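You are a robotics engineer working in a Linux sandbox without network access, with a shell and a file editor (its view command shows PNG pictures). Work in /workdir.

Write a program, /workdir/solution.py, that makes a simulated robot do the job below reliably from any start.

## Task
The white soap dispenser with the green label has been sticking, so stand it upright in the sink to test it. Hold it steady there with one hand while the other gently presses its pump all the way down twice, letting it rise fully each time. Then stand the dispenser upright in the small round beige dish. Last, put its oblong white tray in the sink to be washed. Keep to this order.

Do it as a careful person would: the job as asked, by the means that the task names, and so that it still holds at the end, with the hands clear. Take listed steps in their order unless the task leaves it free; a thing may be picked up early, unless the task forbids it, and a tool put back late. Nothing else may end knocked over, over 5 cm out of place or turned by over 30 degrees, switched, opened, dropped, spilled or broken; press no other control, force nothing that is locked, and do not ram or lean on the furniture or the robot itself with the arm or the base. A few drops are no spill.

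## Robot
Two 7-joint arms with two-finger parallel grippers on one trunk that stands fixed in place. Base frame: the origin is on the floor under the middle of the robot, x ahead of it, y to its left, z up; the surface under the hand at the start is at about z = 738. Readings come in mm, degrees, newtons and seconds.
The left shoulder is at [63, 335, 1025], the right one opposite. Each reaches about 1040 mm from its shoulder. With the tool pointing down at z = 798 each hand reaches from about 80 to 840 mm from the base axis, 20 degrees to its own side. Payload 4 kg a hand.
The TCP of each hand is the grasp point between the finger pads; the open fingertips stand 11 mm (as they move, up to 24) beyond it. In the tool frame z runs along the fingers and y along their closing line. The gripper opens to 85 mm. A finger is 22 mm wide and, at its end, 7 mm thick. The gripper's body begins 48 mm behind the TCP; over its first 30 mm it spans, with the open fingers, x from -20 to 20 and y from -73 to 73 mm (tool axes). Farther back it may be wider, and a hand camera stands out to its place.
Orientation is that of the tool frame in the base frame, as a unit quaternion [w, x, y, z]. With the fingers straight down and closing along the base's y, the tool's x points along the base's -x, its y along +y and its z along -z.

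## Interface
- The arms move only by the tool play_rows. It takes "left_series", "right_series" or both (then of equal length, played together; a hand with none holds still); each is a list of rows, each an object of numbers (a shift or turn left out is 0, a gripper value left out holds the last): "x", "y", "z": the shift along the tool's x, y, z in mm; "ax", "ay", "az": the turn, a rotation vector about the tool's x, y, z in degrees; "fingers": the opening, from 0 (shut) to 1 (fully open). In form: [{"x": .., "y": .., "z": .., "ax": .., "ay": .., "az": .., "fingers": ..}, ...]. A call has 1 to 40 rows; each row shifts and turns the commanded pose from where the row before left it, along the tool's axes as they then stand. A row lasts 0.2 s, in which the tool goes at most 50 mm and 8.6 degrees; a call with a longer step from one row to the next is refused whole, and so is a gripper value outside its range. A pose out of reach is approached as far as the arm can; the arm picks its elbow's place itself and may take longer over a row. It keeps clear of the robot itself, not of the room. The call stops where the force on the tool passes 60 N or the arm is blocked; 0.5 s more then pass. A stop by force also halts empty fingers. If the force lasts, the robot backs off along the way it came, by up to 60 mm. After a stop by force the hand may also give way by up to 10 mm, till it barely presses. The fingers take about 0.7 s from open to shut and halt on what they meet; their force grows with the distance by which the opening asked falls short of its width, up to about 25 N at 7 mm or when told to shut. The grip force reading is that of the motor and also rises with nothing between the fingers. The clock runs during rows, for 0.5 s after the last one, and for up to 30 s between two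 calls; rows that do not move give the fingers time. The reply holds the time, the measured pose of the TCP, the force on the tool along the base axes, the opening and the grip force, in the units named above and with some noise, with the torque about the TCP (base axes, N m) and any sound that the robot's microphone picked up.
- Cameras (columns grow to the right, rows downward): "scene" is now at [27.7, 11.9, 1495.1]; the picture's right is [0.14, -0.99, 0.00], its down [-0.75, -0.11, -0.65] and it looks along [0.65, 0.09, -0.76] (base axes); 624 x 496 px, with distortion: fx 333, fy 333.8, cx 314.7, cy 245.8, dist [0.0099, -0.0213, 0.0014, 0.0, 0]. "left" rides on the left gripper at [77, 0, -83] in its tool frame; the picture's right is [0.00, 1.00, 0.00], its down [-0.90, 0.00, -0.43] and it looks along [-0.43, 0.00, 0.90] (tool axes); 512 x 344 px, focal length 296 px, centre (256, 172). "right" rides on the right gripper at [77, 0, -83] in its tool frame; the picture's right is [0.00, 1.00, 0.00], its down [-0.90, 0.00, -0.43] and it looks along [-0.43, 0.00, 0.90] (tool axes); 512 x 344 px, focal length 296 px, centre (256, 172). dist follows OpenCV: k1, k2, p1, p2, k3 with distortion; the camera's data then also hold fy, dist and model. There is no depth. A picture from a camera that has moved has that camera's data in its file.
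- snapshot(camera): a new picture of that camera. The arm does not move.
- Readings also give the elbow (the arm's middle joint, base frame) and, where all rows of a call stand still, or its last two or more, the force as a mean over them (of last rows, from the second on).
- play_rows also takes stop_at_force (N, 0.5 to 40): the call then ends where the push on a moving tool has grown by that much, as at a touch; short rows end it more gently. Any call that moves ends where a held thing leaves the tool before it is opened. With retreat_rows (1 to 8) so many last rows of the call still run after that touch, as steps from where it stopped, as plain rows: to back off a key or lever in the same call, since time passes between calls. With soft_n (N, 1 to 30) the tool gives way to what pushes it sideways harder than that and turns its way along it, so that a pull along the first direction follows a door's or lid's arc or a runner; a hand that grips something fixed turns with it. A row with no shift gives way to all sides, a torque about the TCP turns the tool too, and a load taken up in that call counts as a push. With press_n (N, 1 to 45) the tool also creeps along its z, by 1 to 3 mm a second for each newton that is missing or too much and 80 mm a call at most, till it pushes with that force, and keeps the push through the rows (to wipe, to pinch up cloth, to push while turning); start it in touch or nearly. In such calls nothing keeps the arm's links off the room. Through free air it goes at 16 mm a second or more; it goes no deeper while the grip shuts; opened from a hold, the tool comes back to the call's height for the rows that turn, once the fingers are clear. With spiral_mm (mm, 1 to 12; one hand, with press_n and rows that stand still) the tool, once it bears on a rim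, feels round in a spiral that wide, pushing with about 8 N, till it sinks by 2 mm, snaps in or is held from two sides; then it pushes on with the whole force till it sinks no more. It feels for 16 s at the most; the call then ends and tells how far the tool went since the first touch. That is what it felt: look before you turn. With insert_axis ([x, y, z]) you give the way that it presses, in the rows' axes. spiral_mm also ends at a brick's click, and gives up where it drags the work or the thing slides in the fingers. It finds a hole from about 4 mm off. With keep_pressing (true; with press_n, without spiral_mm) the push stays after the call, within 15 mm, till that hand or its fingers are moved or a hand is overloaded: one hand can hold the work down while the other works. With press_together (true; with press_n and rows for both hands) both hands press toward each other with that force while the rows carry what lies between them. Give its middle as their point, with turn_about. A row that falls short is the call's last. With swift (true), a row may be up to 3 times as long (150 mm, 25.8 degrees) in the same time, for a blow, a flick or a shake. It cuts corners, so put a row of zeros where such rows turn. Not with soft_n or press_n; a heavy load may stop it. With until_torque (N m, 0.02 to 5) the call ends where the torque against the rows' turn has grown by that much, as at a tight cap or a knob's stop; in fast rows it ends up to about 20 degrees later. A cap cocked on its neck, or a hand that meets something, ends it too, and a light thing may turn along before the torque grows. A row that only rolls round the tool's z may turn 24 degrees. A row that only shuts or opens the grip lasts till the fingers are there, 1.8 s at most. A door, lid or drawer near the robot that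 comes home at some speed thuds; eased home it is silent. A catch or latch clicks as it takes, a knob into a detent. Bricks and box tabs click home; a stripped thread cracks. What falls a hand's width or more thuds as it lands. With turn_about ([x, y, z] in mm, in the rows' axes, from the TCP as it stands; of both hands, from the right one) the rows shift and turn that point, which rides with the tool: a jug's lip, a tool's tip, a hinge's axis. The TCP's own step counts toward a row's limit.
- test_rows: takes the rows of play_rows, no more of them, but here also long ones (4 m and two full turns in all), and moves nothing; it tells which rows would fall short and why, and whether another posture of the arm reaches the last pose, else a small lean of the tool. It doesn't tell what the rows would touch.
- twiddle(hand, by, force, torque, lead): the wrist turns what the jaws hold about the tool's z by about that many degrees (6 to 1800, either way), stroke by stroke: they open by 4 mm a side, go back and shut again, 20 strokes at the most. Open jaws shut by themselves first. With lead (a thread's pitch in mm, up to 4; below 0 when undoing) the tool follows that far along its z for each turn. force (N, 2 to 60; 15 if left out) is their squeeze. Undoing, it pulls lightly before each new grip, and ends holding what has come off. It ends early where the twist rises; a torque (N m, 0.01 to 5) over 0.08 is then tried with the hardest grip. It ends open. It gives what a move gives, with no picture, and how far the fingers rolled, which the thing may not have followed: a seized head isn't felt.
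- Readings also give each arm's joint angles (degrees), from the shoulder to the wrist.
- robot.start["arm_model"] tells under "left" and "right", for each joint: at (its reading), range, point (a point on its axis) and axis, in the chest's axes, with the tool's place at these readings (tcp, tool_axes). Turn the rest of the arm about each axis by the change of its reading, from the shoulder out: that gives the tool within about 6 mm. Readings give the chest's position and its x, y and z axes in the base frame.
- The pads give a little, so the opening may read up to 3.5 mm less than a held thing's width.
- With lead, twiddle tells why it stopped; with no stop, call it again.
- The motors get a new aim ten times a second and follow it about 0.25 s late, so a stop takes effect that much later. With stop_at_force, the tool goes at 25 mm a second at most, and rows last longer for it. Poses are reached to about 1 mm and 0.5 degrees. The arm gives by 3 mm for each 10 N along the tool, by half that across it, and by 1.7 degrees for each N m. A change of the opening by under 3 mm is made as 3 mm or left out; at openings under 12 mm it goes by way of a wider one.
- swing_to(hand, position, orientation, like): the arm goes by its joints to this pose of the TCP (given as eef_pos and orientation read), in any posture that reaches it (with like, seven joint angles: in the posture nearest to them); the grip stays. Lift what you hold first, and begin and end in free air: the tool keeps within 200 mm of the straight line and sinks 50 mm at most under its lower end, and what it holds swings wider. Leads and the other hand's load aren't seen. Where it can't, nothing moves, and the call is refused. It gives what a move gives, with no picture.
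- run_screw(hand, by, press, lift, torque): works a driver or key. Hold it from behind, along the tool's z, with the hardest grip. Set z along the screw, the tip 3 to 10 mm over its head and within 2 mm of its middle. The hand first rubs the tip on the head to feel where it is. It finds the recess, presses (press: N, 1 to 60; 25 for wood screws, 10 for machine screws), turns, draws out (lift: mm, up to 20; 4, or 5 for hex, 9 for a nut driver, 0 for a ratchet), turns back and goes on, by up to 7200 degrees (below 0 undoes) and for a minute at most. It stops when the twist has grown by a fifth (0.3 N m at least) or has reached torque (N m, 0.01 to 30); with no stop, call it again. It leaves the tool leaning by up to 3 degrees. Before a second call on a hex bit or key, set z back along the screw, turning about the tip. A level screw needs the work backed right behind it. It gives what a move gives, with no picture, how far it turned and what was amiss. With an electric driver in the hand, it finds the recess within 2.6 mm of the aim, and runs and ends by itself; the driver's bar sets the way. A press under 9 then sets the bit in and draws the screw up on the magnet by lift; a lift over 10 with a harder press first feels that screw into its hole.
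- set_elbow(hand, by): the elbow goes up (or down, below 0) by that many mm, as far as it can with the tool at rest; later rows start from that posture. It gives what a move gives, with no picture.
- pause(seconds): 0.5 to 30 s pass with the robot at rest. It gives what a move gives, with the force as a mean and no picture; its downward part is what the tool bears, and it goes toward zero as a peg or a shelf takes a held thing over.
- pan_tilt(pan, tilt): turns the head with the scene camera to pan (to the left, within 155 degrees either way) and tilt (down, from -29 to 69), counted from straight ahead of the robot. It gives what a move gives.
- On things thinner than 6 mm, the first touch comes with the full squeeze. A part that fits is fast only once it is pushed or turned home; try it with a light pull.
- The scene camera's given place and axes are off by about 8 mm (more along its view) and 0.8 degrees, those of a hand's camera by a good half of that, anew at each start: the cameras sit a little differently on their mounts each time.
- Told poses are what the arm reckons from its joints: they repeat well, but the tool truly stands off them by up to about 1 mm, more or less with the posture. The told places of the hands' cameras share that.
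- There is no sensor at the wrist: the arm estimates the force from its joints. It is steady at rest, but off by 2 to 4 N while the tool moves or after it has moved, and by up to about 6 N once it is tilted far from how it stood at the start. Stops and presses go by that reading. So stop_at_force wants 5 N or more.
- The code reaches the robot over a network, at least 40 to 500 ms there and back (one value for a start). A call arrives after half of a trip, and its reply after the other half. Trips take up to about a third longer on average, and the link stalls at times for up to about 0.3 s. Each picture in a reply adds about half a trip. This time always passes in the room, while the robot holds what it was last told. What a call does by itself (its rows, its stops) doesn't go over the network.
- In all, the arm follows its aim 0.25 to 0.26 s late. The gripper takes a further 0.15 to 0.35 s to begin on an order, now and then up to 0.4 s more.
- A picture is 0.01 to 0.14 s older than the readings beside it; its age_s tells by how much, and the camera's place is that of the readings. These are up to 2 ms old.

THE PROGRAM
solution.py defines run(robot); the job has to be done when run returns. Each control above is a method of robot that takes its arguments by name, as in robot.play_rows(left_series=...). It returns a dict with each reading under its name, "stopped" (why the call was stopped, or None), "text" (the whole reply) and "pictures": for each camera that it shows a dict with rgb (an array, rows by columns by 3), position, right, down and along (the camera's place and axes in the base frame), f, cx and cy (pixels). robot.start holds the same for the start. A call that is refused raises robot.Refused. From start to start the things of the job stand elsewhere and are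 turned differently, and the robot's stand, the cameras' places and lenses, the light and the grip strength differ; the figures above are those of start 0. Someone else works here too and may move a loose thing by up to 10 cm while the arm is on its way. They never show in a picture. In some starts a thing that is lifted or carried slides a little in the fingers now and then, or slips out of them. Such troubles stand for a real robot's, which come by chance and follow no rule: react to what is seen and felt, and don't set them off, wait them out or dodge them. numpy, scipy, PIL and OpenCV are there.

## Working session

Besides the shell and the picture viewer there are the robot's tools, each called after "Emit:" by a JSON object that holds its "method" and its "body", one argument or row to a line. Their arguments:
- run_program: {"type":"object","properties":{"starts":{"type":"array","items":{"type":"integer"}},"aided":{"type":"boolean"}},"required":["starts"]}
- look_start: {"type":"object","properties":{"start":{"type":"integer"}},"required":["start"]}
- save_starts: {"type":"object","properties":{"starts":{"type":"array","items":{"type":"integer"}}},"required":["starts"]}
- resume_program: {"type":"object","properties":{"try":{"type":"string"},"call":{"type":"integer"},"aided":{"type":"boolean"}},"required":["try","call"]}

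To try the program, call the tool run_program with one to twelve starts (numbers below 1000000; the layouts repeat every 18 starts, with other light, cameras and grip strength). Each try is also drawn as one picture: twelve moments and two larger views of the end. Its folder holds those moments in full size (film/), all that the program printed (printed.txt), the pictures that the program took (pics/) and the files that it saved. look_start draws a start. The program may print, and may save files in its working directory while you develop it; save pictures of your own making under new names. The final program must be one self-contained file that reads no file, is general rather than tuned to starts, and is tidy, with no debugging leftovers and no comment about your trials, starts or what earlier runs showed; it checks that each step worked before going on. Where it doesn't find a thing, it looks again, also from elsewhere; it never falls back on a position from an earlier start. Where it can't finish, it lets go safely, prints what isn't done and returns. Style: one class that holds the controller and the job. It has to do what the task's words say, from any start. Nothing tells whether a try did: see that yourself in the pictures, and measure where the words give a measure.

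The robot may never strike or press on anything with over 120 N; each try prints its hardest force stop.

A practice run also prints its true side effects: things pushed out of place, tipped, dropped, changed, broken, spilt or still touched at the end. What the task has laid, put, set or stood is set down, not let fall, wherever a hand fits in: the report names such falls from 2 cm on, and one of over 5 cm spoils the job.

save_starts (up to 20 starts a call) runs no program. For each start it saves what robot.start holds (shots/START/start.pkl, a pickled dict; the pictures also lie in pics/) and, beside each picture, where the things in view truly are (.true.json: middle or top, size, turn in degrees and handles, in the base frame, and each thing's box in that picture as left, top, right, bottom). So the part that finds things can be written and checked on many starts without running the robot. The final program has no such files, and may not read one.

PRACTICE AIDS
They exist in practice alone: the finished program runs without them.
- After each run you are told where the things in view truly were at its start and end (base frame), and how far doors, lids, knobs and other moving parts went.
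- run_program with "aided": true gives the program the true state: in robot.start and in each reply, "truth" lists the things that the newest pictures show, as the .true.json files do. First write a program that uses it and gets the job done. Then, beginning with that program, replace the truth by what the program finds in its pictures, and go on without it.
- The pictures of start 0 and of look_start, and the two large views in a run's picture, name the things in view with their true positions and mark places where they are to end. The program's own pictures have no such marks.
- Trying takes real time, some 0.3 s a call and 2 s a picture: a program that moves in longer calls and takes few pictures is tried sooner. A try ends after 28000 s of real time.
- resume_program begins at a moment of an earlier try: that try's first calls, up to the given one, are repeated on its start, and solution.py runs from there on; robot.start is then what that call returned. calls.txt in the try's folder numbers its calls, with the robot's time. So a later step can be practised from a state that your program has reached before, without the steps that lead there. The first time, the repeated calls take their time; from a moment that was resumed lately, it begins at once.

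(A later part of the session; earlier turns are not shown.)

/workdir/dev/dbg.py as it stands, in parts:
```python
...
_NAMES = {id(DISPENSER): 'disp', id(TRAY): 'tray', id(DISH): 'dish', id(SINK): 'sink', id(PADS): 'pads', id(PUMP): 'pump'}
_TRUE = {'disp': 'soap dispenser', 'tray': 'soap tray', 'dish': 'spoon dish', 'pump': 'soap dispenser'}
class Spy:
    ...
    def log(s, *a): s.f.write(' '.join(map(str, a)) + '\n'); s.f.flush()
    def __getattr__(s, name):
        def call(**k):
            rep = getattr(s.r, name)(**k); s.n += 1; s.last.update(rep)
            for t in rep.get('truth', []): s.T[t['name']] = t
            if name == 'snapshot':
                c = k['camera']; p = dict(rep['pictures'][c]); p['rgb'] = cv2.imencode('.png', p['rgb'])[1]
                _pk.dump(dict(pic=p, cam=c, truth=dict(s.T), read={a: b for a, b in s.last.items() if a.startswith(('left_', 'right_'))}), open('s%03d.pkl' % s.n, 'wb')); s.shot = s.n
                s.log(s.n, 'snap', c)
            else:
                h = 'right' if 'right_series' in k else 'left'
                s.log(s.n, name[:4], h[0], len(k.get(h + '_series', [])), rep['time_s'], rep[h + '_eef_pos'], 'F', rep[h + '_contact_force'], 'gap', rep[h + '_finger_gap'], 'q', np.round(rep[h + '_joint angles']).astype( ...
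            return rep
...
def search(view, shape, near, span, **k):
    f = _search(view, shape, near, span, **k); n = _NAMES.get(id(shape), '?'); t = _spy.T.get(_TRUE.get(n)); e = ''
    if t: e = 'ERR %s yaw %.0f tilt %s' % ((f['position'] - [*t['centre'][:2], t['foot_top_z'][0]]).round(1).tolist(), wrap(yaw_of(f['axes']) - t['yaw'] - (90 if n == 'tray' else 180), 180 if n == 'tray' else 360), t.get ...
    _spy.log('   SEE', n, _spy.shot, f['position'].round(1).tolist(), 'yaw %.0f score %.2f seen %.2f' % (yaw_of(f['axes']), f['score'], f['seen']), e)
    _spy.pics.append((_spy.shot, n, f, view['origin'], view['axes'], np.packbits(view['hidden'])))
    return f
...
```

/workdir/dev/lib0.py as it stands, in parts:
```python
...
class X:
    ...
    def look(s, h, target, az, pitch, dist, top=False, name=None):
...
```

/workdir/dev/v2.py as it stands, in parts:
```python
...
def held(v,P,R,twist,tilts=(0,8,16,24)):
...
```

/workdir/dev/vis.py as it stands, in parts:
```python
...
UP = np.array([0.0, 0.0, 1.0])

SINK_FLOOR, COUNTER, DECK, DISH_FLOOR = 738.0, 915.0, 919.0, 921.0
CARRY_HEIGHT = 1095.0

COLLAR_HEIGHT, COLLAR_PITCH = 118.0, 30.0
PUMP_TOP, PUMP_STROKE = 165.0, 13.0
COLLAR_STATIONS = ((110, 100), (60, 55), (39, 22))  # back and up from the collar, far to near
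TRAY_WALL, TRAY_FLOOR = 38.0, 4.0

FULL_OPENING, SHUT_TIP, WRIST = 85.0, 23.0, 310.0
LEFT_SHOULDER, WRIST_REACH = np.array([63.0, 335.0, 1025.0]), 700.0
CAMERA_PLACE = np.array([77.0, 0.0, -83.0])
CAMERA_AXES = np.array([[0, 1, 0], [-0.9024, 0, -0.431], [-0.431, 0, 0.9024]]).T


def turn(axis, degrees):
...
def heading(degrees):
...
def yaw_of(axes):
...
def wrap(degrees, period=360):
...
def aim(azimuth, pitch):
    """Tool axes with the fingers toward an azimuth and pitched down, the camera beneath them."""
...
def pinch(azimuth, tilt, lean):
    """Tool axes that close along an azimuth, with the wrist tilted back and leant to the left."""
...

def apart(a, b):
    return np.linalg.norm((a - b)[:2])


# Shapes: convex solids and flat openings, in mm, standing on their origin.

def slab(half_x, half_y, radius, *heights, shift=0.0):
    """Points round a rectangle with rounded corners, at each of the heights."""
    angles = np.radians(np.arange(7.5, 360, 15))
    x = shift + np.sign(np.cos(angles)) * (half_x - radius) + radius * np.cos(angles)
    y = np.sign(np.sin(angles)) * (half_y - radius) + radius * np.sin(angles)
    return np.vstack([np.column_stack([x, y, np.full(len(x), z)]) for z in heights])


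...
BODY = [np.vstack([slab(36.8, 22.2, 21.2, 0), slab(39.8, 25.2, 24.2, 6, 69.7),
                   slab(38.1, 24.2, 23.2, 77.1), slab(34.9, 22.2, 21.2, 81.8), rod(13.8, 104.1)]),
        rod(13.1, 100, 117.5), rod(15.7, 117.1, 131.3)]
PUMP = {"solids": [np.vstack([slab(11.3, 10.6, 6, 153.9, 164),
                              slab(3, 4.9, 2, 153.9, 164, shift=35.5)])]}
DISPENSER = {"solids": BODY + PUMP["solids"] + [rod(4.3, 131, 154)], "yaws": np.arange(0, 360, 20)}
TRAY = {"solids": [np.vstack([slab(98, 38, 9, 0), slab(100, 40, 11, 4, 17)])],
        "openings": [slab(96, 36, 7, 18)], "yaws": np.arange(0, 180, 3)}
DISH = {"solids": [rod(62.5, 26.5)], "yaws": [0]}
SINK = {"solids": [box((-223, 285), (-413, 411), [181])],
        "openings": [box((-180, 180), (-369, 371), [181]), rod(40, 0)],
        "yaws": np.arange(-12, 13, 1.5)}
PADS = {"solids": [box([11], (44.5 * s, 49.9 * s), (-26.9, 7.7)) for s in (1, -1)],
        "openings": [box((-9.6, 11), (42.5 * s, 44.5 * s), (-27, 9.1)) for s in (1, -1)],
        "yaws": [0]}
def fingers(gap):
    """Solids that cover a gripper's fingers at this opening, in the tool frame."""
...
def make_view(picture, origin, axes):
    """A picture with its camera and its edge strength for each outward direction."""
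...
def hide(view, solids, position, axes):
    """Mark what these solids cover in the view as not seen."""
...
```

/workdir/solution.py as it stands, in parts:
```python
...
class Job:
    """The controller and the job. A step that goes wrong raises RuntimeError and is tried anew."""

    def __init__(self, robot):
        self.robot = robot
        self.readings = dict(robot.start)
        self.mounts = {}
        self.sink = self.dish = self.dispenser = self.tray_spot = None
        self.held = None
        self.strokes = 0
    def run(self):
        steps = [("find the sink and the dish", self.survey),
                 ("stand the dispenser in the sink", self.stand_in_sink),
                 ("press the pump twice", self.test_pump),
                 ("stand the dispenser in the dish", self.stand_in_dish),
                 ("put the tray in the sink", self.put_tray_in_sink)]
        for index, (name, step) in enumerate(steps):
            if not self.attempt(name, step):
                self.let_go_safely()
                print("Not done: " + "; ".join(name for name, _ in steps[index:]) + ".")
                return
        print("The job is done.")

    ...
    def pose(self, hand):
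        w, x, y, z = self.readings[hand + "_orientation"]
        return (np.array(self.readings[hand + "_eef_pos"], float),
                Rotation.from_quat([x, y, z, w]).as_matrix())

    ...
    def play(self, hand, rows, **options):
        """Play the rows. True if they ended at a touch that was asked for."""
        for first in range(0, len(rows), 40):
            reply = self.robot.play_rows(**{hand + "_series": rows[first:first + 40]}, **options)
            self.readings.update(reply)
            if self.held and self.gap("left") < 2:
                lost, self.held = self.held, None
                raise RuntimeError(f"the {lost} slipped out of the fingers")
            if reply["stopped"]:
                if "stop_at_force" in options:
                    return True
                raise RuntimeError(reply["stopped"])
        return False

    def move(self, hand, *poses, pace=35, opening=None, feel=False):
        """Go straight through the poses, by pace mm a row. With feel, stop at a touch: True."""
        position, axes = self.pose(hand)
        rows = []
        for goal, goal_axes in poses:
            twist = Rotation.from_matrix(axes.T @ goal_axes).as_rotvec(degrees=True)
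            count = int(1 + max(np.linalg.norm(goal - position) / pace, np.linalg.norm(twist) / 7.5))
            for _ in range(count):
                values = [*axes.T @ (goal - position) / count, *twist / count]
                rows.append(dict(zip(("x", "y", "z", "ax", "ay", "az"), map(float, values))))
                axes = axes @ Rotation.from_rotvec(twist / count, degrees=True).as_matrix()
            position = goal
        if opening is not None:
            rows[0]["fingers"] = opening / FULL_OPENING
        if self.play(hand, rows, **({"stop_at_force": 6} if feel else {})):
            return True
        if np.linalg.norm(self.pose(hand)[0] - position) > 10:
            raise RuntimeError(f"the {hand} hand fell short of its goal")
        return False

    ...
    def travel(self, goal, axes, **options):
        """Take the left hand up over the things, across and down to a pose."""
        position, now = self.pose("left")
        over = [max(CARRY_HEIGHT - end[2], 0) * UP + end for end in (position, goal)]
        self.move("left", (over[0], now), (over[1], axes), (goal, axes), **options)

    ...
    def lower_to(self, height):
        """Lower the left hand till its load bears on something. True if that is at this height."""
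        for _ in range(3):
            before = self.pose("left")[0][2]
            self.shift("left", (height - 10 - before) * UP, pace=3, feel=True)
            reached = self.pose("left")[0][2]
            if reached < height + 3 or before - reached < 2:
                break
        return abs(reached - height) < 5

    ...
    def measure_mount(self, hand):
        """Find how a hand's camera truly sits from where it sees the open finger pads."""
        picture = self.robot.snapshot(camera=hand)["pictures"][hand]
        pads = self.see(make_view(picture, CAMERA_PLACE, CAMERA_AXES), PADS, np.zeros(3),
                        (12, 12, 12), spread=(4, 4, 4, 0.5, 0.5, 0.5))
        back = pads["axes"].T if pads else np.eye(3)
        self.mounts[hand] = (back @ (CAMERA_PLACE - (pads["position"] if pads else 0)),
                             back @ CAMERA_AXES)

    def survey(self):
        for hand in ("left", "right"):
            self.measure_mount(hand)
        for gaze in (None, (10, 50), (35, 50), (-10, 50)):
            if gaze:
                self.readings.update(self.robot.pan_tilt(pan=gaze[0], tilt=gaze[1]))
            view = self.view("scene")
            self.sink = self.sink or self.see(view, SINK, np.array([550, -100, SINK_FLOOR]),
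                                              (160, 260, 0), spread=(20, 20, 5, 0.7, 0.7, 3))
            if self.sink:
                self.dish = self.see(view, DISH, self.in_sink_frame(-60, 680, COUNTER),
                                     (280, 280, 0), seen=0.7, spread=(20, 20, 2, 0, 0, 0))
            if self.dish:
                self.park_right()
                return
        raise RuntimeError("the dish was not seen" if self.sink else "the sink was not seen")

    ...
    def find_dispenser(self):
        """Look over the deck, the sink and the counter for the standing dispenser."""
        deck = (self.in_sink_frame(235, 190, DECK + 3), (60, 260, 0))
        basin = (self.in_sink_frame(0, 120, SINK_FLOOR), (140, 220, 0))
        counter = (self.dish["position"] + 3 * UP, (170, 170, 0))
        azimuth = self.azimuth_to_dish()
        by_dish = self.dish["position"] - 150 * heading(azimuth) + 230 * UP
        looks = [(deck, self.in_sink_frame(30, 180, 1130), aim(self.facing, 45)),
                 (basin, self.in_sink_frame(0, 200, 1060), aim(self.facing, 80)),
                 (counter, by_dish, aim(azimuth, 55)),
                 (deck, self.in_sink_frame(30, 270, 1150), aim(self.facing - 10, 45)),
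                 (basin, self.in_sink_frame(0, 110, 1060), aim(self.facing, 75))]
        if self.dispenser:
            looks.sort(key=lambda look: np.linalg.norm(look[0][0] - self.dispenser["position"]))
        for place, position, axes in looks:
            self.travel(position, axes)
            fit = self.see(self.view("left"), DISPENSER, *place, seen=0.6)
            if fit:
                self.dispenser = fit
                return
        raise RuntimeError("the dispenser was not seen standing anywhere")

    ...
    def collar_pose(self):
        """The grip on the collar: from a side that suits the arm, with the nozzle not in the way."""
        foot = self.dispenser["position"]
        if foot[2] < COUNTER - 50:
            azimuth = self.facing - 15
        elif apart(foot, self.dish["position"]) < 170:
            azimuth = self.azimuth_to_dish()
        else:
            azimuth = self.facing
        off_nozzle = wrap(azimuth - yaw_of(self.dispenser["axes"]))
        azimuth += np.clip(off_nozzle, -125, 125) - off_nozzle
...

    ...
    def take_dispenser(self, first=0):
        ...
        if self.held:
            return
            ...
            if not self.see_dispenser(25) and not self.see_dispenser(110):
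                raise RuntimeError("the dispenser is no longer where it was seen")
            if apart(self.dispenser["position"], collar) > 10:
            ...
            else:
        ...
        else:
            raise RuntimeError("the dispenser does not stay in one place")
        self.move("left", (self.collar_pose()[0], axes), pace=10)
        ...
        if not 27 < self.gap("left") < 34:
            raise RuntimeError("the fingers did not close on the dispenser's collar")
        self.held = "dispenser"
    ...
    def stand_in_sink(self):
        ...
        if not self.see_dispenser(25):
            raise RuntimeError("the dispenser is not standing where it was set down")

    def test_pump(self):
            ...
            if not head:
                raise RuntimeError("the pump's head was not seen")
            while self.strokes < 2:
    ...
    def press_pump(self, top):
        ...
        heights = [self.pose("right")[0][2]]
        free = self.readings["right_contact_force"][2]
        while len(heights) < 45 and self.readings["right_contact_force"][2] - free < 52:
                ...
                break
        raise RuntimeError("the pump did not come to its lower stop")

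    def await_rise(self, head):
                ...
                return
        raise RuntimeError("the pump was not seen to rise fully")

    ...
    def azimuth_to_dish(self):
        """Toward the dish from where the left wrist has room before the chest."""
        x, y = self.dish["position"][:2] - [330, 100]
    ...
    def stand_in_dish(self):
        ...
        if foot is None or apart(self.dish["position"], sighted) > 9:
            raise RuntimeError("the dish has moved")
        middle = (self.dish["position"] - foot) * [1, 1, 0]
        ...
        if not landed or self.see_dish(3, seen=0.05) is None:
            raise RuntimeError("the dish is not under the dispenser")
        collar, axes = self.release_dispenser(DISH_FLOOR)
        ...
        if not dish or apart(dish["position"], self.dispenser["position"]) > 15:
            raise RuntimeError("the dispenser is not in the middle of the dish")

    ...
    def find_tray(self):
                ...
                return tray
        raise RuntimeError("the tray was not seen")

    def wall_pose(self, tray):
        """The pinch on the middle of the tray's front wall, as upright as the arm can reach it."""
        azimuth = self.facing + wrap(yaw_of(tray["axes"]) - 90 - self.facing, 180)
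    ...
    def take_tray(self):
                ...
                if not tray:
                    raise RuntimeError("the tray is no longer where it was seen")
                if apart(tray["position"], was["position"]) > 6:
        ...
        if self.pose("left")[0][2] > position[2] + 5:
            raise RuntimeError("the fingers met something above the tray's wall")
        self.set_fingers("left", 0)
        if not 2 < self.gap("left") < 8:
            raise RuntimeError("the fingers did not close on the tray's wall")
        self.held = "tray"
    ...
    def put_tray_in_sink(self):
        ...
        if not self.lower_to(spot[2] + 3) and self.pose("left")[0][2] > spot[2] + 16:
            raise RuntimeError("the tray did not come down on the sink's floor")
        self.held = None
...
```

View /workdir/view/a.png

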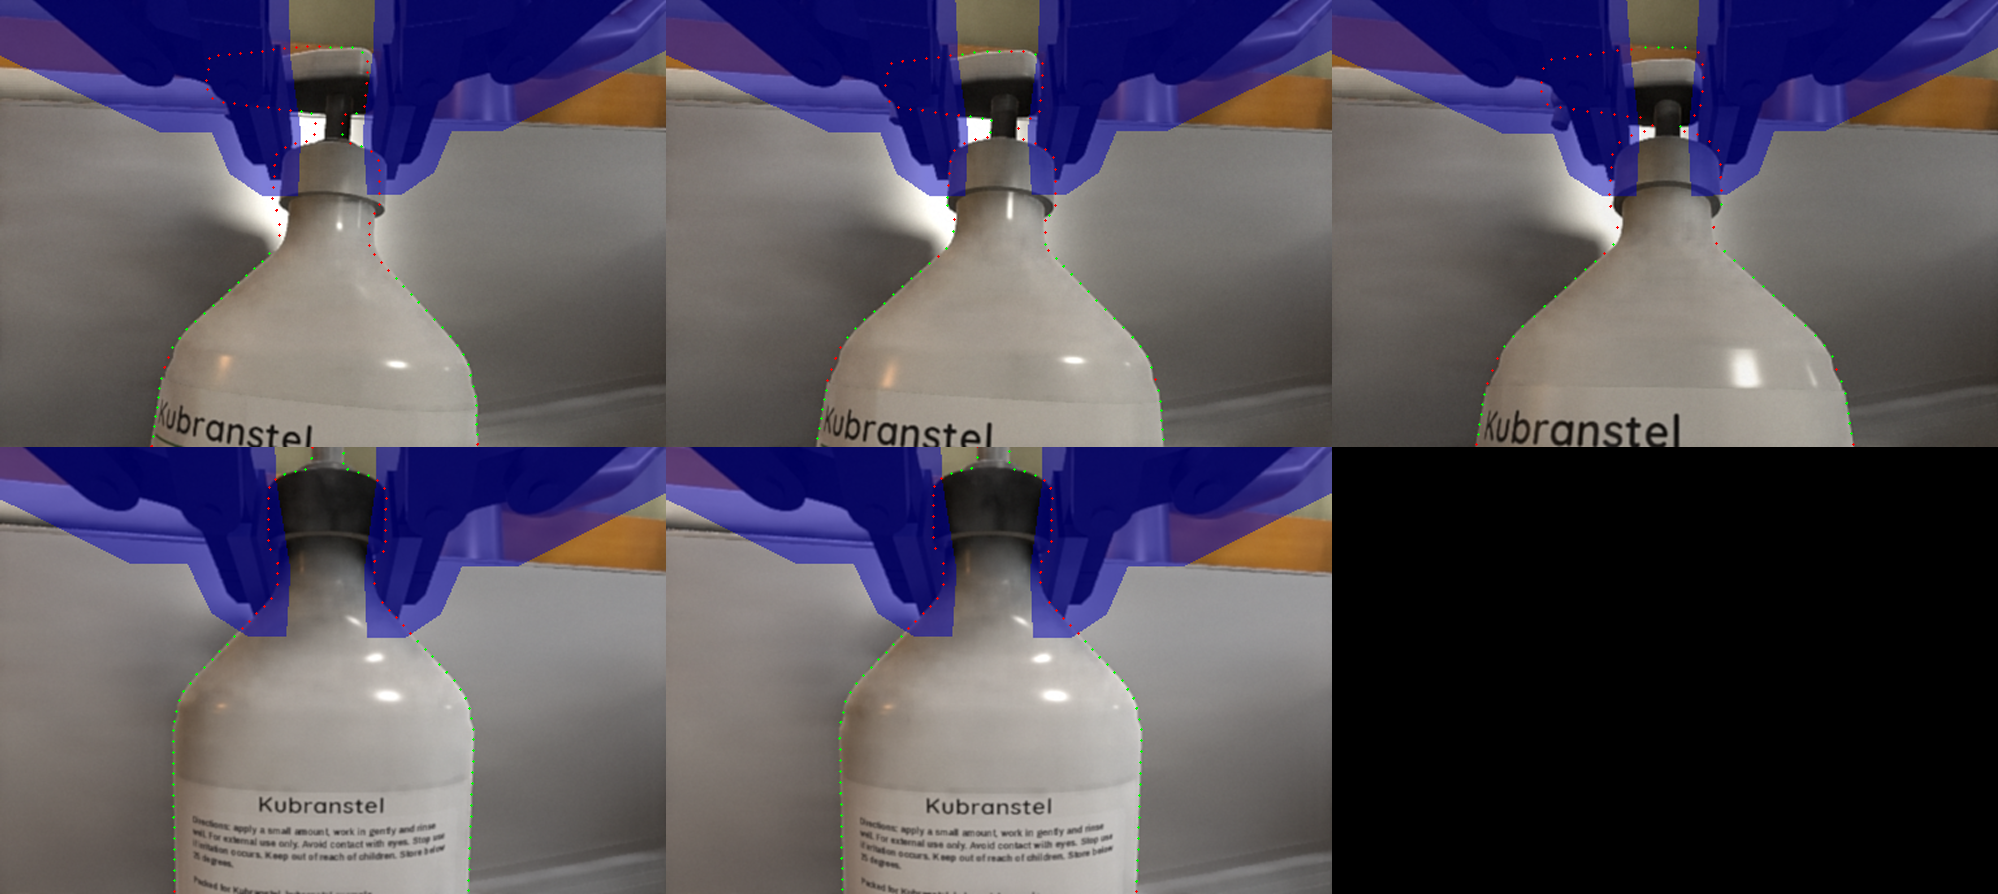

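```bash
cd /workdir; cp dev/job.py dev/job_v1.py; cat > dev/job.py <<'E'


class Job:
    """The controller and the job. A step that goes wrong raises RuntimeError and is tried anew."""

    def __init__(self, robot):
        self.robot = robot
        self.readings = dict(robot.start)
        self.mounts = {}
        self.sink = self.dish = self.tray_spot = None
        self.dispenser = None  # its pose while it stands
        self.grip = None  # its axes in the tool frame while it is held
        self.held = None
        self.strokes = 0

    def run(self):
        steps = [("find the sink and the dish", self.survey),
                 ("stand the dispenser in the sink", self.stand_in_sink),
                 ("press the pump twice", self.test_pump),
                 ("stand the dispenser in the dish", self.stand_in_dish),
                 ("put the tray in the sink", self.put_tray_in_sink)]
        for index, (name, step) in enumerate(steps):
            if not self.attempt(name, step, tries=6):
                self.let_go_safely()
                print("Not done: " + "; ".join(name for name, _ in steps[index:]) + ".")
                return
        print("The job is done.")

    def attempt(self, name, step, tries):
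        for _ in range(tries):
            try:
                step()
                return True
            except (RuntimeError, self.robot.Refused) as trouble:
                print(f"Trying to {name}: {trouble}.")
        return False

    def let_go_safely(self):
        self.attempt("take the right hand clear", self.park_right, tries=2)
        self.attempt("set down what is held", self.unload, tries=2)
        self.attempt("take the left hand clear", self.withdraw, tries=2)

    def unload(self):
        """Lower what is still held onto the sink's floor, by touch alone."""
        if self.held:
            spot, axes = self.sink_pose()
            self.travel(spot + 55 * UP, axes, pace=22)
            self.lower_to(spot[2])
            self.held = None

    # Moving

    def pose(self, hand):
        w, x, y, z = self.readings[hand + "_orientation"]
        return (np.array(self.readings[hand + "_eef_pos"], float),
                Rotation.from_quat([x, y, z, w]).as_matrix())

    def height(self, hand):
        return self.readings[hand + "_eef_pos"][2]

    def gap(self, hand):
        return self.readings[hand + "_finger_gap"]

    @property
    def facing(self):
        return yaw_of(self.sink["axes"])

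    def by_sink(self, x, y, height):
        """The point that lies so far behind and left of the drain, at this height."""
        return at_height(self.sink["position"] + turn("z", self.facing) @ [x, y, 0], height)

    def sink_pose(self):
        """The left hand's pose when what it holds rests on the sink's floor."""
        if self.held == "tray":
            return self.by_sink(-30, 170, SINK_FLOOR + TRAY_GRIP), pinch(self.facing, 0, 5)
        return self.by_sink(85, 100, SINK_FLOOR + COLLAR_HEIGHT), aim(self.facing - 15, COLLAR_PITCH)

    def play(self, hand, rows, **options):
        """Play the rows. True if they ended at a touch that was asked for."""
        for first in range(0, len(rows), 40):
            reply = self.robot.play_rows(**{hand + "_series": rows[first:first + 40]}, **options)
            self.readings.update(reply)
            if self.held and self.gap("left") < 2:
                lost, self.held = self.held, None
                raise RuntimeError(f"the {lost} slipped out of the fingers")
            if reply["stopped"]:
                if "stop_at_force" in options:
                    return True
                raise RuntimeError(reply["stopped"])
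        return False

    def move(self, hand, *poses, pace=35, opening=None, feel=False):
        """Go straight through the poses, by pace mm a row. With feel, stop at a touch."""
        position, axes = self.pose(hand)
        rows = []
        for goal, goal_axes in poses:
            twist = Rotation.from_matrix(axes.T @ goal_axes).as_rotvec(degrees=True)
            count = int(1 + max(np.linalg.norm(goal - position) / pace, np.linalg.norm(twist) / 7.5))
            for _ in range(count):
                values = [*axes.T @ (goal - position) / count, *twist / count]
                rows.append(dict(zip(("x", "y", "z", "ax", "ay", "az"), map(float, values))))
                axes = axes @ Rotation.from_rotvec(twist / count, degrees=True).as_matrix()
            position = goal
        if opening is not None:
            rows[0]["fingers"] = opening / FULL_OPENING
        touched = self.play(hand, rows, **({"stop_at_force": 6} if feel else {}))
        if not touched and np.linalg.norm(self.pose(hand)[0] - position) > 10:
            raise RuntimeError(f"the {hand} hand fell short of its goal")

    def shift(self, hand, by, **options):
        position, axes = self.pose(hand)
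        self.move(hand, (position + by, axes), **options)

    def travel(self, goal, axes, **options):
        """Take the left hand up over the things, across and down to a pose."""
        position, now = self.pose("left")
        level = CARRY_HEIGHT if apart(position, goal) > 30 else goal[2]
        over = [at_height(end, max(end[2], level)) for end in (position, goal)]
        self.move("left", (over[0], now), (over[1], axes), (goal, axes), **options)

    def set_fingers(self, hand, opening):
        self.play(hand, [{"fingers": opening / FULL_OPENING}])

    def lower_to(self, height):
        """Lower the left hand till its load bears on something. True if that is at this height."""
        for _ in range(4):
            before = self.height("left")
            self.shift("left", (height - 10 - before) * UP, pace=3, feel=True)
            if self.height("left") < height + 3 or self.height("left") > before - 2:
                break
        return -5 < self.height("left") - height < 12

    def withdraw(self):
        """Open the empty left hand and back it away from what it held."""
        position, axes = self.pose("left")
        if self.held or position[2] > 1120:
            return
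        if axes[2, 2] > -0.7:
            self.set_fingers("left", COLLAR_OPENING)
            self.move("left", *(station(k, position, axes) for k in (2, 1)), pace=15)
        else:
            self.set_fingers("left", WALL_OPENING)
            self.shift("left", -80 * axes[:, 2], pace=15)

    def park_right(self):
        position, axes = self.pose("right")
        self.move("right", (at_height(position, max(position[2], 1050)), axes),
                  (np.array([380.0, -280.0, 1220.0]), aim(-10, 90)))

    # Seeing

    def view(self, camera):
        """A new view; a hand's is set right by its camera's mount and has the fingers hidden."""
        picture = self.robot.snapshot(camera=camera)["pictures"][camera]
        origin = np.array(picture["position"], float)
        axes = np.column_stack([picture[name] for name in ("right", "down", "along")])
        if camera == "scene":
            return make_view(picture, origin, axes)
        tool_axes = axes @ CAMERA_AXES.T
        tool = origin - tool_axes @ CAMERA_PLACE
        place, mount = self.mounts[camera]
        view = make_view(picture, tool + tool_axes @ place, tool_axes @ mount)
        hide(view, fingers(self.gap(camera)), tool, tool_axes)
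        return view

    def measure_mount(self, hand):
        """Find how a hand's camera truly sits from where it sees the open finger pads."""
        picture = self.robot.snapshot(camera=hand)["pictures"][hand]
        pads = see(make_view(picture, CAMERA_PLACE, CAMERA_AXES), PADS, np.zeros(3), (12, 12, 12),
                   spread=(4, 4, 4, 0.5, 0.5, 0.5))
        shift, axes = (pads["position"], pads["axes"]) if pads else (np.zeros(3), np.eye(3))
        self.mounts[hand] = axes.T @ (CAMERA_PLACE - shift), axes.T @ CAMERA_AXES

    def survey(self):
        for hand in ("left", "right"):
            self.measure_mount(hand)
        for gaze in (None, (10, 50), (35, 50), (-10, 50)):
            if gaze:
                self.readings.update(self.robot.pan_tilt(pan=gaze[0], tilt=gaze[1]))
            view = self.view("scene")
            self.sink = self.sink or see(view, SINK, np.array([550, -100, SINK_FLOOR]),
                                         (160, 260, 0), spread=(20, 20, 5, 0.7, 0.7, 3))
            if self.sink:
                self.dish = see(view, DISH, self.by_sink(-60, 680, COUNTER), (280, 280, 0),
                                seen=0.7, spread=(20, 20, 2, 0, 0, 0))
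            if self.dish:
                self.park_right()
                return
        raise RuntimeError("the dish was not seen" if self.sink else "the sink was not seen")

    # Taking the dispenser

    def find_dispenser(self):
        """Look over the deck, the sink and the counter for the standing dispenser."""
        deck = (self.by_sink(235, 190, DECK + TRAY_FLOOR), (60, 260, 0))
        basin = (self.by_sink(0, 120, SINK_FLOOR), (140, 220, 0))
        counter = (self.dish["position"] + 3 * UP, (170, 170, 0))
        azimuth = self.azimuth_to_dish()
        by_dish = self.dish["position"] - 150 * heading(azimuth) + 230 * UP
        looks = [(deck, self.by_sink(30, 180, 1130), aim(self.facing, 45)),
                 (basin, self.by_sink(0, 200, 1060), aim(self.facing, 80)),
                 (counter, by_dish, aim(azimuth, 55)),
                 (deck, self.by_sink(30, 270, 1150), aim(self.facing - 10, 45)),
                 (basin, self.by_sink(0, 110, 1060), aim(self.facing, 75))]
        if self.tray_spot is not None:
            below = self.pose("left")[0] - 200 * UP
            looks.sort(key=lambda look: np.linalg.norm(look[0][0] - below))
        for place, position, axes in looks:
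            self.travel(position, axes)
            self.dispenser = see(self.view("left"), DISPENSER, *place, seen=0.6)
            if self.dispenser:
                return
        raise RuntimeError("the dispenser was not seen standing anywhere")

    def see_dispenser(self, view, span):
        fit = see(view, DISPENSER, self.dispenser["position"], (span, span, 3))
        self.dispenser = fit or self.dispenser
        return bool(fit)

    def collar_pose(self):
        """The grip on the collar: from a side that suits the arm, with the nozzle not in the way."""
        foot = self.dispenser["position"]
        if foot[2] < COUNTER - 50:
            azimuth = self.facing - 15
        elif apart(foot, self.dish["position"]) < 170:
            azimuth = self.azimuth_to_dish()
        else:
            azimuth = self.facing
        off_nozzle = wrap(azimuth - yaw_of(self.dispenser["axes"]))
        azimuth += np.clip(off_nozzle, -125, 125) - off_nozzle
        return foot + COLLAR_HEIGHT * UP, aim(azimuth, COLLAR_PITCH)

    def take_dispenser(self):
        """Close in on the collar, looking again at each station on the way, and grip it."""
        index = len(COLLAR_STATIONS) - 1
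        if not self.dispenser or np.linalg.norm(self.pose("left")[0] - self.collar_pose()[0]) > 55:
            self.withdraw()
            self.find_dispenser()
            index = 0
        for _ in range(10):
            collar, axes = self.collar_pose()
            self.move("left", station(index, collar, axes), pace=20, opening=COLLAR_OPENING)
            view = self.view("left")
            if not self.see_dispenser(view, 25) and not self.see_dispenser(view, 110):
                self.dispenser = None
                raise RuntimeError("the dispenser is no longer where it was seen")
            if apart(self.dispenser["position"], collar) > 10:
                self.move("left", *(station(k, collar, axes) for k in range(index, -1, -1)))
                index = 0
            elif index < len(COLLAR_STATIONS) - 1:
                index += 1
            else:
                break
        else:
            raise RuntimeError("the dispenser does not stay in one place")
        self.move("left", (self.collar_pose()[0], axes), pace=10)
        self.set_fingers("left", 0)
        if not 27 < self.gap("left") < 34:
            self.dispenser = None
            raise RuntimeError("the fingers did not close on the dispenser's collar")
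        self.held, self.grip = "dispenser", axes.T @ self.dispenser["axes"]
        if self.tray_spot is None:
            self.tray_spot = self.dispenser["position"]

    def see_hanging(self, view):
        """The held dispenser's foot from the TCP and its axes, since it may slide and swing."""
        position, axes = self.pose("left")
        fits = []
        for swing in (0, 8, 16, 24):
            rest = axes @ turn("y", swing) @ self.grip
            fits.append(search(view, DISPENSER, position - (COLLAR_HEIGHT + 18) * rest[:, 2],
                               (3, 3, 21), yaws=[0], spread=(4, 4, 6, 4, 4, 8), rest=rest))
        fit = max(fits, key=lambda fit: fit["merit"])
        if fit["score"] < 0.5:
            raise RuntimeError("the dispenser was not seen in the fingers")
        hide(view, DISPENSER["solids"], fit["position"], fit["axes"])
        return fit["position"] - position, fit["axes"]

    def pick_up_dispenser(self):
        """Take and lift the dispenser. If it slides out of the grip, stand it down again."""
        if not self.held:
            self.take_dispenser()
        if not self.dispenser:
            return
        level, self.dispenser = self.dispenser["position"][2], None
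        self.shift("left", 50 * UP, pace=10)
        foot, axes = self.see_hanging(self.view("left"))
        if -foot @ axes[:, 2] > COLLAR_HEIGHT + 12:
            self.land_dispenser(foot, axes, level)
            self.release_dispenser(axes, level)
            raise RuntimeError("the dispenser slid down in the fingers")

    # Setting it down

    def land_dispenser(self, foot, axes, level):
        """Lower the dispenser till it bears on this level; if askew, rock it up on its foot."""
        if not self.lower_to(level - foot[2] - (BODY[0] @ axes[2]).min()):
            raise RuntimeError("the dispenser did not come down at the right height")
        lean = at_height(axes[:, 2], 0)
        if np.linalg.norm(lean) > 0.1:
            self.shift("left", lean * (foot @ axes[:, 2]), pace=4)

    def release_dispenser(self, axes, level):
        """Let the dispenser stand, back off below its nozzle and see that it is upright."""
        self.held = None
        position, tool_axes = self.pose("left")
        collar = at_height(position, level + COLLAR_HEIGHT)
        self.set_fingers("left", 42)
        self.move("left", (collar, tool_axes), pace=8)
        self.set_fingers("left", COLLAR_OPENING)
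        self.move("left", station(2, collar, tool_axes), pace=10)
        self.dispenser = see(self.view("left"), DISPENSER, at_height(collar, level), (25, 25, 3))
        if not self.dispenser:
            raise RuntimeError("the dispenser is not standing where it was set down")

    def stand_in_sink(self):
        self.pick_up_dispenser()
        spot, axes = self.sink_pose()
        self.travel(spot + 55 * UP, axes, pace=22)
        foot, axes = self.see_hanging(self.view("left"))
        self.land_dispenser(foot, axes, SINK_FLOOR)
        self.release_dispenser(axes, SINK_FLOOR)

    # The pump

    def test_pump(self):
        if not self.held:
            self.take_dispenser()
        foot = at_height(self.pose("left")[0], SINK_FLOOR)
        over, axes = at_height(foot, PUMP_TOUCH + 35), aim(-60, 90)
        try:
            self.move("right", (self.by_sink(10, 20, 1100), axes), (over + 40 * UP, axes), opening=0)
            self.move("right", (over, axes), pace=15)
            head = see(self.view("right"), PUMP, foot, (9, 9, 0), spread=(5, 5, 0.3, 0, 0, 8),
                       yaws=yaw_of(self.dispenser["axes"]) + np.arange(-12, 13, 6))
            if not head:
                raise RuntimeError("the pump's head was not seen")
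            while self.strokes < 2:
                self.press_pump()
                self.strokes += 1
                self.move("right", (over, axes), pace=8)
                self.await_rise(head)
        finally:
            self.park_right()

    def press_pump(self):
        """Push the pump down in small steps till it sinks no more, and ease off again."""
        self.shift("right", (PUMP_TOUCH + 3 - self.height("right")) * UP, pace=8)
        free = self.readings["right_contact_force"][2]
        depths, steps, down = [-3.0] * 3, [], False
        while not down and depths[-1] < PUMP_STROKE + 6:
            if self.readings["right_contact_force"][2] - free > 50:
                break
            steps.append(2.0 if depths[-1] > PUMP_STROKE - 6 else 4.0)
            self.play("right", [{"z": steps[-1] / 2}] * 2)
            depths.append(PUMP_TOUCH - self.height("right"))
            down = depths[-1] > PUMP_STROKE - 2 and depths[-1] - depths[-4] < 0.9
        self.play("right", [{"z": -sum(steps) / 10}] * 10)
        if not down and abs(depths[-1] - PUMP_STROKE) > 1.5:
            raise RuntimeError("the pump did not come to its lower stop")

    def await_rise(self, head):
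        for _ in range(15):
            self.readings.update(self.robot.pause(seconds=1))
            now = see(self.view("right"), PUMP, head["position"] - 6 * UP, (0, 0, 9),
                      yaws=[yaw_of(head["axes"])], spread=(0.2, 0.2, 8, 0, 0, 3))
            if now and now["position"][2] > head["position"][2] - 1.5:
                return
        raise RuntimeError("the pump was not seen to rise fully")

    # The dish

    def azimuth_to_dish(self):
        """Toward the dish from where the left wrist has room before the chest."""
        x, y = self.dish["position"][:2] - [330, 100]
        return np.degrees(np.arctan2(y, x))

    def see_dish(self, view, span, seen):
        fit = see(view, DISH, at_height(self.dish["position"], COUNTER), (span, span, 0), seen,
                  spread=(10, 10, 1, 0, 0, 0))
        self.dish = fit or self.dish
        return bool(fit)

    def sight_dish(self):
        """Look past the held dispenser for the dish, from several places. Gives its foot's drop."""
        for distance, aside, rise in ((250, -30, 0), (340, -30, 30), (340, 30, 30), (250, 30, 0)):
            azimuth = self.azimuth_to_dish()
            camera = self.dish["position"] - distance * heading(azimuth)
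            self.travel(at_height(camera + 110 * heading(azimuth + aside), CARRY_HEIGHT + rise),
                        aim(azimuth + aside, COLLAR_PITCH), pace=22)
            view = self.view("left")
            foot, _ = self.see_hanging(view)
            if self.see_dish(view, 130, seen=0.4):
                return -foot[2]
        raise RuntimeError("the dish was not seen")

    def stand_in_dish(self):
        self.pick_up_dispenser()
        hover = COUNTER + DISH_HEIGHT + 16 + self.sight_dish()
        azimuth, sighted = self.azimuth_to_dish(), self.dish["position"]
        tool_axes = aim(azimuth, COLLAR_PITCH)
        beside = sighted + turn("z", azimuth) @ [-50, -55, 0]
        self.move("left", (at_height(beside, hover), tool_axes), pace=15)
        view = self.view("left")
        foot, axes = self.see_hanging(view)
        if not self.see_dish(view, 9, seen=0.15) or apart(self.dish["position"], sighted) > 9:
            raise RuntimeError("the dish has moved")
        self.move("left", (at_height(self.dish["position"] - foot, hover), tool_axes), pace=12)
        self.land_dispenser(foot, axes, DISH_FLOOR)
        view = self.view("left")
        self.see_hanging(view)
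        if not self.see_dish(view, 3, seen=0.05):
            raise RuntimeError("the dish is not under the dispenser")
        self.release_dispenser(axes, DISH_FLOOR)
        self.check_dish(azimuth)

    def check_dish(self, azimuth):
        """Draw back and see that the dispenser stands in the middle of the dish."""
        collar, axes = self.collar_pose()[0], aim(azimuth, COLLAR_PITCH)
        self.move("left", station(1, collar, axes), (station(0, collar, axes)[0], aim(azimuth, 50)),
                  pace=15)
        view = self.view("left")
        if not self.see_dispenser(view, 25):
            raise RuntimeError("the dispenser is not standing where it was set down")
        hide(view, DISPENSER["solids"], self.dispenser["position"], self.dispenser["axes"])
        in_view = self.see_dish(view, 15, seen=0.45)
        if not in_view or apart(self.dish["position"], self.dispenser["position"]) > 15:
            raise RuntimeError("the dispenser is not in the middle of the dish")

    # The tray

    def find_tray(self):
        """Look for the tray on the deck, from where the dispenser stood, and then in the sink."""
        if self.pose("left")[1][1, 0] < 0.3:
            over_sink = self.by_sink(-40, 260, 1080)
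            self.move("left", *((over_sink, aim(self.facing + a, 85)) for a in (80, 170, 260)))
        for along, lean in ((0, -15), (0, 10), (70, -25)):
            position = self.tray_spot + turn("z", self.facing) @ [-145, along, 0]
            self.move("left", (at_height(position, 1080), pinch(self.facing, 30, lean)),
                      opening=WALL_OPENING)
            tray = see(self.view("left"), TRAY, at_height(self.tray_spot, DECK), (70, 220, 0),
                       yaws=self.facing + np.arange(60, 121, 3))
            if tray:
                return tray
        return self.find_tray_in_sink()

    def find_tray_in_sink(self):
        for x, y in ((-30, 170), (20, 100), (20, 250)):
            self.move("left", (self.by_sink(x, y, 1050), pinch(self.facing, 5, -15)))
            tray = see(self.view("left"), TRAY, self.by_sink(0, y, SINK_FLOOR), (130, 130, 0))
            if tray:
                return tray
        raise RuntimeError("the tray was not seen")

    def wall_pose(self, tray):
        """The pinch on the middle of the tray's front wall, as upright as the arm can reach it."""
        azimuth = self.facing + wrap(yaw_of(tray["axes"]) - 90 - self.facing, 180)
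        tip = at_height(tray["position"] - TRAY_WALL * heading(azimuth), DECK + TRAY_GRIP - SHUT_TIP)
        for tilt in range(12, 33, 2):
            axes = pinch(azimuth, tilt, 5)
            wrist = tip - (SHUT_TIP + WRIST) * axes[:, 2] + 40 * UP
            if np.linalg.norm(wrist - LEFT_SHOULDER) < WRIST_REACH:
                break
        return tip - SHUT_TIP * axes[:, 2], axes

    def take_tray(self, tray):
        """Close in on the tray's wall, looking again on the way, pinch it and lift the tray."""
        for distance in (90, 45, 25):
            position, axes = self.wall_pose(tray)
            self.move("left", (position - distance * axes[:, 2], axes), pace=20)
            tray = see(self.view("left"), TRAY, tray["position"], (9, 9, 0),
                       yaws=yaw_of(tray["axes"]) + np.arange(-6, 7, 3))
            if not tray or apart(self.wall_pose(tray)[0], position) > 15:
                raise RuntimeError("the tray is no longer where it was seen")
        position, axes = self.wall_pose(tray)
        self.move("left", (position, axes), pace=3, feel=True)
        if self.height("left") > position[2] + 5:
            raise RuntimeError("the fingers met something above the tray's wall")
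        self.set_fingers("left", 0)
        if not 2 < self.gap("left") < 8:
            raise RuntimeError("the fingers did not close on the tray's wall")
        self.held = "tray"
        self.shift("left", 40 * UP, pace=10)

    def put_tray_in_sink(self):
        if not self.held:
            self.withdraw()
            tray = self.find_tray()
            if tray["position"][2] < COUNTER - 50:
                return
            self.take_tray(tray)
        spot, axes = self.sink_pose()
        self.move("left", (at_height(spot, max(self.height("left"), DECK + 65)), axes),
                  (spot + 40 * UP, axes), pace=20)
        self.lower_to(spot[2] + 3)
        if self.height("left") > spot[2] + 20:
            raise RuntimeError("the tray did not come down on the sink's floor")
        self.held = None
        self.withdraw()
        self.find_tray_in_sink()


def run(robot):
    Job(robot).run()
E
python3 - <<'E'
import re
s=open('dev/vis.py').read()
s=s.replace('''SINK_FLOOR, COUNTER, DECK, DISH_FLOOR = 738.0, 915.0, 919.0, 921.0
CARRY_HEIGHT = 1095.0

COLLAR_HEIGHT, COLLAR_PITCH = 118.0, 30.0
PUMP_TOP, PUMP_STROKE = 165.0, 13.0
COLLAR_STATIONS = ((110, 100), (60, 55), (39, 22))  # back and up from the collar, far to near
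TRAY_WALL, TRAY_FLOOR = 38.0, 4.0

FULL_OPENING, SHUT_TIP, WRIST = 85.0, 23.0, 310.0
LEFT_SHOULDER, WRIST_REACH = np.array([63.0, 335.0, 1025.0]), 700.0
CAMERA_PLACE = np.array([77.0, 0.0, -83.0])
CAMERA_AXES = np.array([[0, 1, 0], [-0.9024, 0, -0.431], [-0.431, 0, 0.9024]]).T
''','''# The robot
FULL_OPENING = 85.0
SHUT_TIP, WRIST = 23.0, 310.0  # the shut fingertips beyond the TCP, the wrist behind it
LEFT_SHOULDER, WRIST_REACH = np.array([63.0, 335.0, 1025.0]), 700.0
CAMERA_PLACE = np.array([77.0, 0.0, -83.0])
CAMERA_AXES = np.array([[0, 1, 0], [-0.9024, 0, -0.431], [-0.431, 0, 0.9024]]).T

# Heights in the kitchen, and sizes of the things
SINK_FLOOR, COUNTER, DECK, DISH_FLOOR = 738.0, 915.0, 919.0, 921.0
DISH_HEIGHT = 28.0
PUMP_TOP, PUMP_STROKE = 165.0, 13.0
TRAY_WALL, TRAY_FLOOR = 38.0, 4.0  # its long wall from its middle, its floor's thickness

# Grips and ways; the heights are those of the TCP
COLLAR_HEIGHT, COLLAR_PITCH, COLLAR_OPENING = 118.0, 30.0, 58.0
COLLAR_STATIONS = ((110, 100), (60, 55), (39, 22))  # back and up from the collar, far to near
TRAY_GRIP, WALL_OPENING = TRAY_FLOOR + 2 + SHUT_TIP, 18.0
PUMP_TOUCH = SINK_FLOOR + PUMP_TOP + SHUT_TIP + 0.7
CARRY_HEIGHT = 1100.0
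''')
s=s.replace('''def apart(a, b):
    return np.linalg.norm((a - b)[:2])
''','''def apart(a, b):
    return np.linalg.norm((a - b)[:2])


def at_height(point, height):
    return np.array([point[0], point[1], height], float)


def station(index, collar, axes):
    """A pose on the hand's way to the dispenser's collar."""
    back, up = COLLAR_STATIONS[index]
    return collar - back * np.cross(axes[:, 1], UP) + up * UP, axes
''')
s+='''

def see(view, shape, near, span, seen=0.45, **options):
    """The shape's pose in the view, or None where too little of its outline is there."""
    fit = search(view, shape, near, span, **options)
    return fit if fit["score"] > 0.62 and fit["seen"] > seen else None
'''
open('dev/vis.py','w').write(s)
d=open('dev/dbg.py').read()
d=d.replace("    _spy.log('   SEE'","    if 'rest' in k and f['score'] < 0.5: return f\n    _spy.log('   SEE'")
d=d.replace("'yaw %.0f score","'tilt %.0f' % np.degrees(np.arccos(min(1, f['axes'][2, 2]))), 'yaw %.0f score")
open('dev/dbg.py','w').write(d)
E
cat dev/vis.py dev/job.py dev/dbg.py > solution.py; python3 -c "import solution"; python3 -m pyflakes solution.py 2>/dev/null
```

```text
(no output)
```

Emit:
{"method": "run_program", "body": {
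  "starts": [0,7],
  "aided": true
}}

```text
start 0: the program ran to its end; ended at 179 s after 124 calls; force stops 0; side effects: none; picture: runs/011_start0/film.png
truly, at the start (base frame, mm): soap dispenser middle [750.0, 75.0, 991.0], turned -90.0 degrees; kitchen sink top [512.0, -160.0, 738.0], turned 0.0 degrees; soap dispenser pump middle [750.0, 85.0, 1081.0], slid to -0.0 (shut 0.0, open 13.0); spoon dish middle [421.0, 497.0, 929.0], turned -145.0 degrees; soap tray middle [750.0, 30.0, 928.0], turned 0.0 degrees; faucet spout middle [683.0, -289.0, 1228.0], turned to 60.0 degrees (shut 0.0, open 60.0)
truly, at the end (base frame, mm): soap dispenser middle [424.0, 497.0, 990.0], turned -25.0 degrees; kitchen sink top [512.0, -160.0, 738.0], turned 0.0 degrees; soap dispenser pump middle [415.0, 502.0, 1079.0], slid to -0.0 (shut 0.0, open 13.0); spoon dish middle [421.0, 497.0, 929.0], turned -145.0 degrees; soap tray middle [521.0, 12.0, 747.0], turned 0.0 degrees; faucet spout middle [683.0, -289.0, 1228.0], turned to 60.0 degrees (shut 0.0, open 60.0); sink stopper middle [750.0, 205.0, 933.0], turned 0.0 degrees; left tip-out tray middle [247.0, 88.0, 747.0], turned to -0.0 degrees (shut 0.0, open 40.0); dish brush middle [695.0, 376.0, 1039.0], turned -135.0 degrees; faucet lever middle [740.0, -283.0, 998.0], turned to 0.0 degrees (shut 0.0, open 45.0); bottle brush middle [751.0, 364.0, 1037.0], turned 41.0 degrees; stoneware crock middle [725.0, 390.0, 986.0], turned 0.0 degrees
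truly, parts that move: soap dispenser pump slides from 0 (shut) to 13 (open) mm: -0 at the start, -0 to 13 on the way, -0 at the end; faucet spout turns from 0 (shut) to 60 (open) degrees: 60 at the start, 60 to 60 on the way, 60 at the end; faucet lever turns from 0 (shut) to 45 (open) degrees: 0 at the start, 0 to 0 on the way, 0 at the end; sink window left crank turns from 0 (shut) to 720 (open) degrees: 0 at the start, 0 to 0 on the way, 0 at the end; left tip-out tray turns from 0 (shut) to 40 (open) degrees: -0 at the start, -0 to -0 on the way, -0 at the end; right tip-out tray turns from 0 (shut) to 40 (open) degrees: -0 at the start, -0 to -0 on the way, -0 at the end
83 Trying to stand the dispenser in the dish: the dispenser slid down in the fingers.
124 The job is done.

start 7: the program ran to its end; ended at 213 s after 120 calls; force stops 0; side effects: none; picture: runs/011_start7/film.png
truly, at the start (base frame, mm): soap dispenser middle [735.0, -32.0, 991.0], turned 90.0 degrees; kitchen sink top [512.0, -160.0, 738.0], turned 0.0 degrees; soap dispenser pump middle [735.0, -42.0, 1081.0], slid to -0.0 (shut 0.0, open 13.0); spoon dish middle [422.0, 324.0, 929.0], turned -77.0 degrees; soap tray middle [735.0, 13.0, 928.0], turned -180.0 degrees; faucet spout middle [683.0, -289.0, 1228.0], turned to 60.0 degrees (shut 0.0, open 60.0)
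truly, at the end (base frame, mm): soap dispenser middle [609.0, -67.0, 807.0], turned 83.0 degrees; kitchen sink top [512.0, -160.0, 738.0], turned 0.0 degrees; soap dispenser pump middle [608.0, -76.0, 896.0], slid to -0.0 (shut 0.0, open 13.0); spoon dish middle [422.0, 324.0, 929.0], turned -77.0 degrees; soap tray middle [735.0, 13.0, 928.0], turned -180.0 degrees; faucet spout middle [683.0, -289.0, 1228.0], turned to 60.0 degrees (shut 0.0, open 60.0); faucet lever middle [740.0, -283.0, 998.0], turned to 0.0 degrees (shut 0.0, open 45.0); sink stopper middle [750.0, 205.0, 933.0], turned 0.0 degrees; left tip-out tray middle [247.0, 88.0, 747.0], turned to -0.0 degrees (shut 0.0, open 40.0)
truly, parts that move: soap dispenser pump slides from 0 (shut) to 13 (open) mm: -0 at the start, -0 to 13 on the way, -0 at the end; faucet spout turns from 0 (shut) to 60 (open) degrees: 60 at the start, 60 to 60 on the way, 60 at the end; faucet lever turns from 0 (shut) to 45 (open) degrees: 0 at the start, 0 to 0 on the way, 0 at the end; left tip-out tray turns from 0 (shut) to 40 (open) degrees: -0 at the start, -0 to -0 on the way, -0 at the end
84 Trying to stand the dispenser in the dish: the dish has moved.
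90 Trying to stand the dispenser in the dish: the dish has moved.
96 Trying to stand the dispenser in the dish: the dish has moved.
102 Trying to stand the dispenser in the dish: the dish has moved.
108 Trying to stand the dispenser in the dish: the dish has moved.
114 Trying to stand the dispenser in the dish: the dish has moved.
120 Not done: stand the dispenser in the dish; put the tray in the sink.
```

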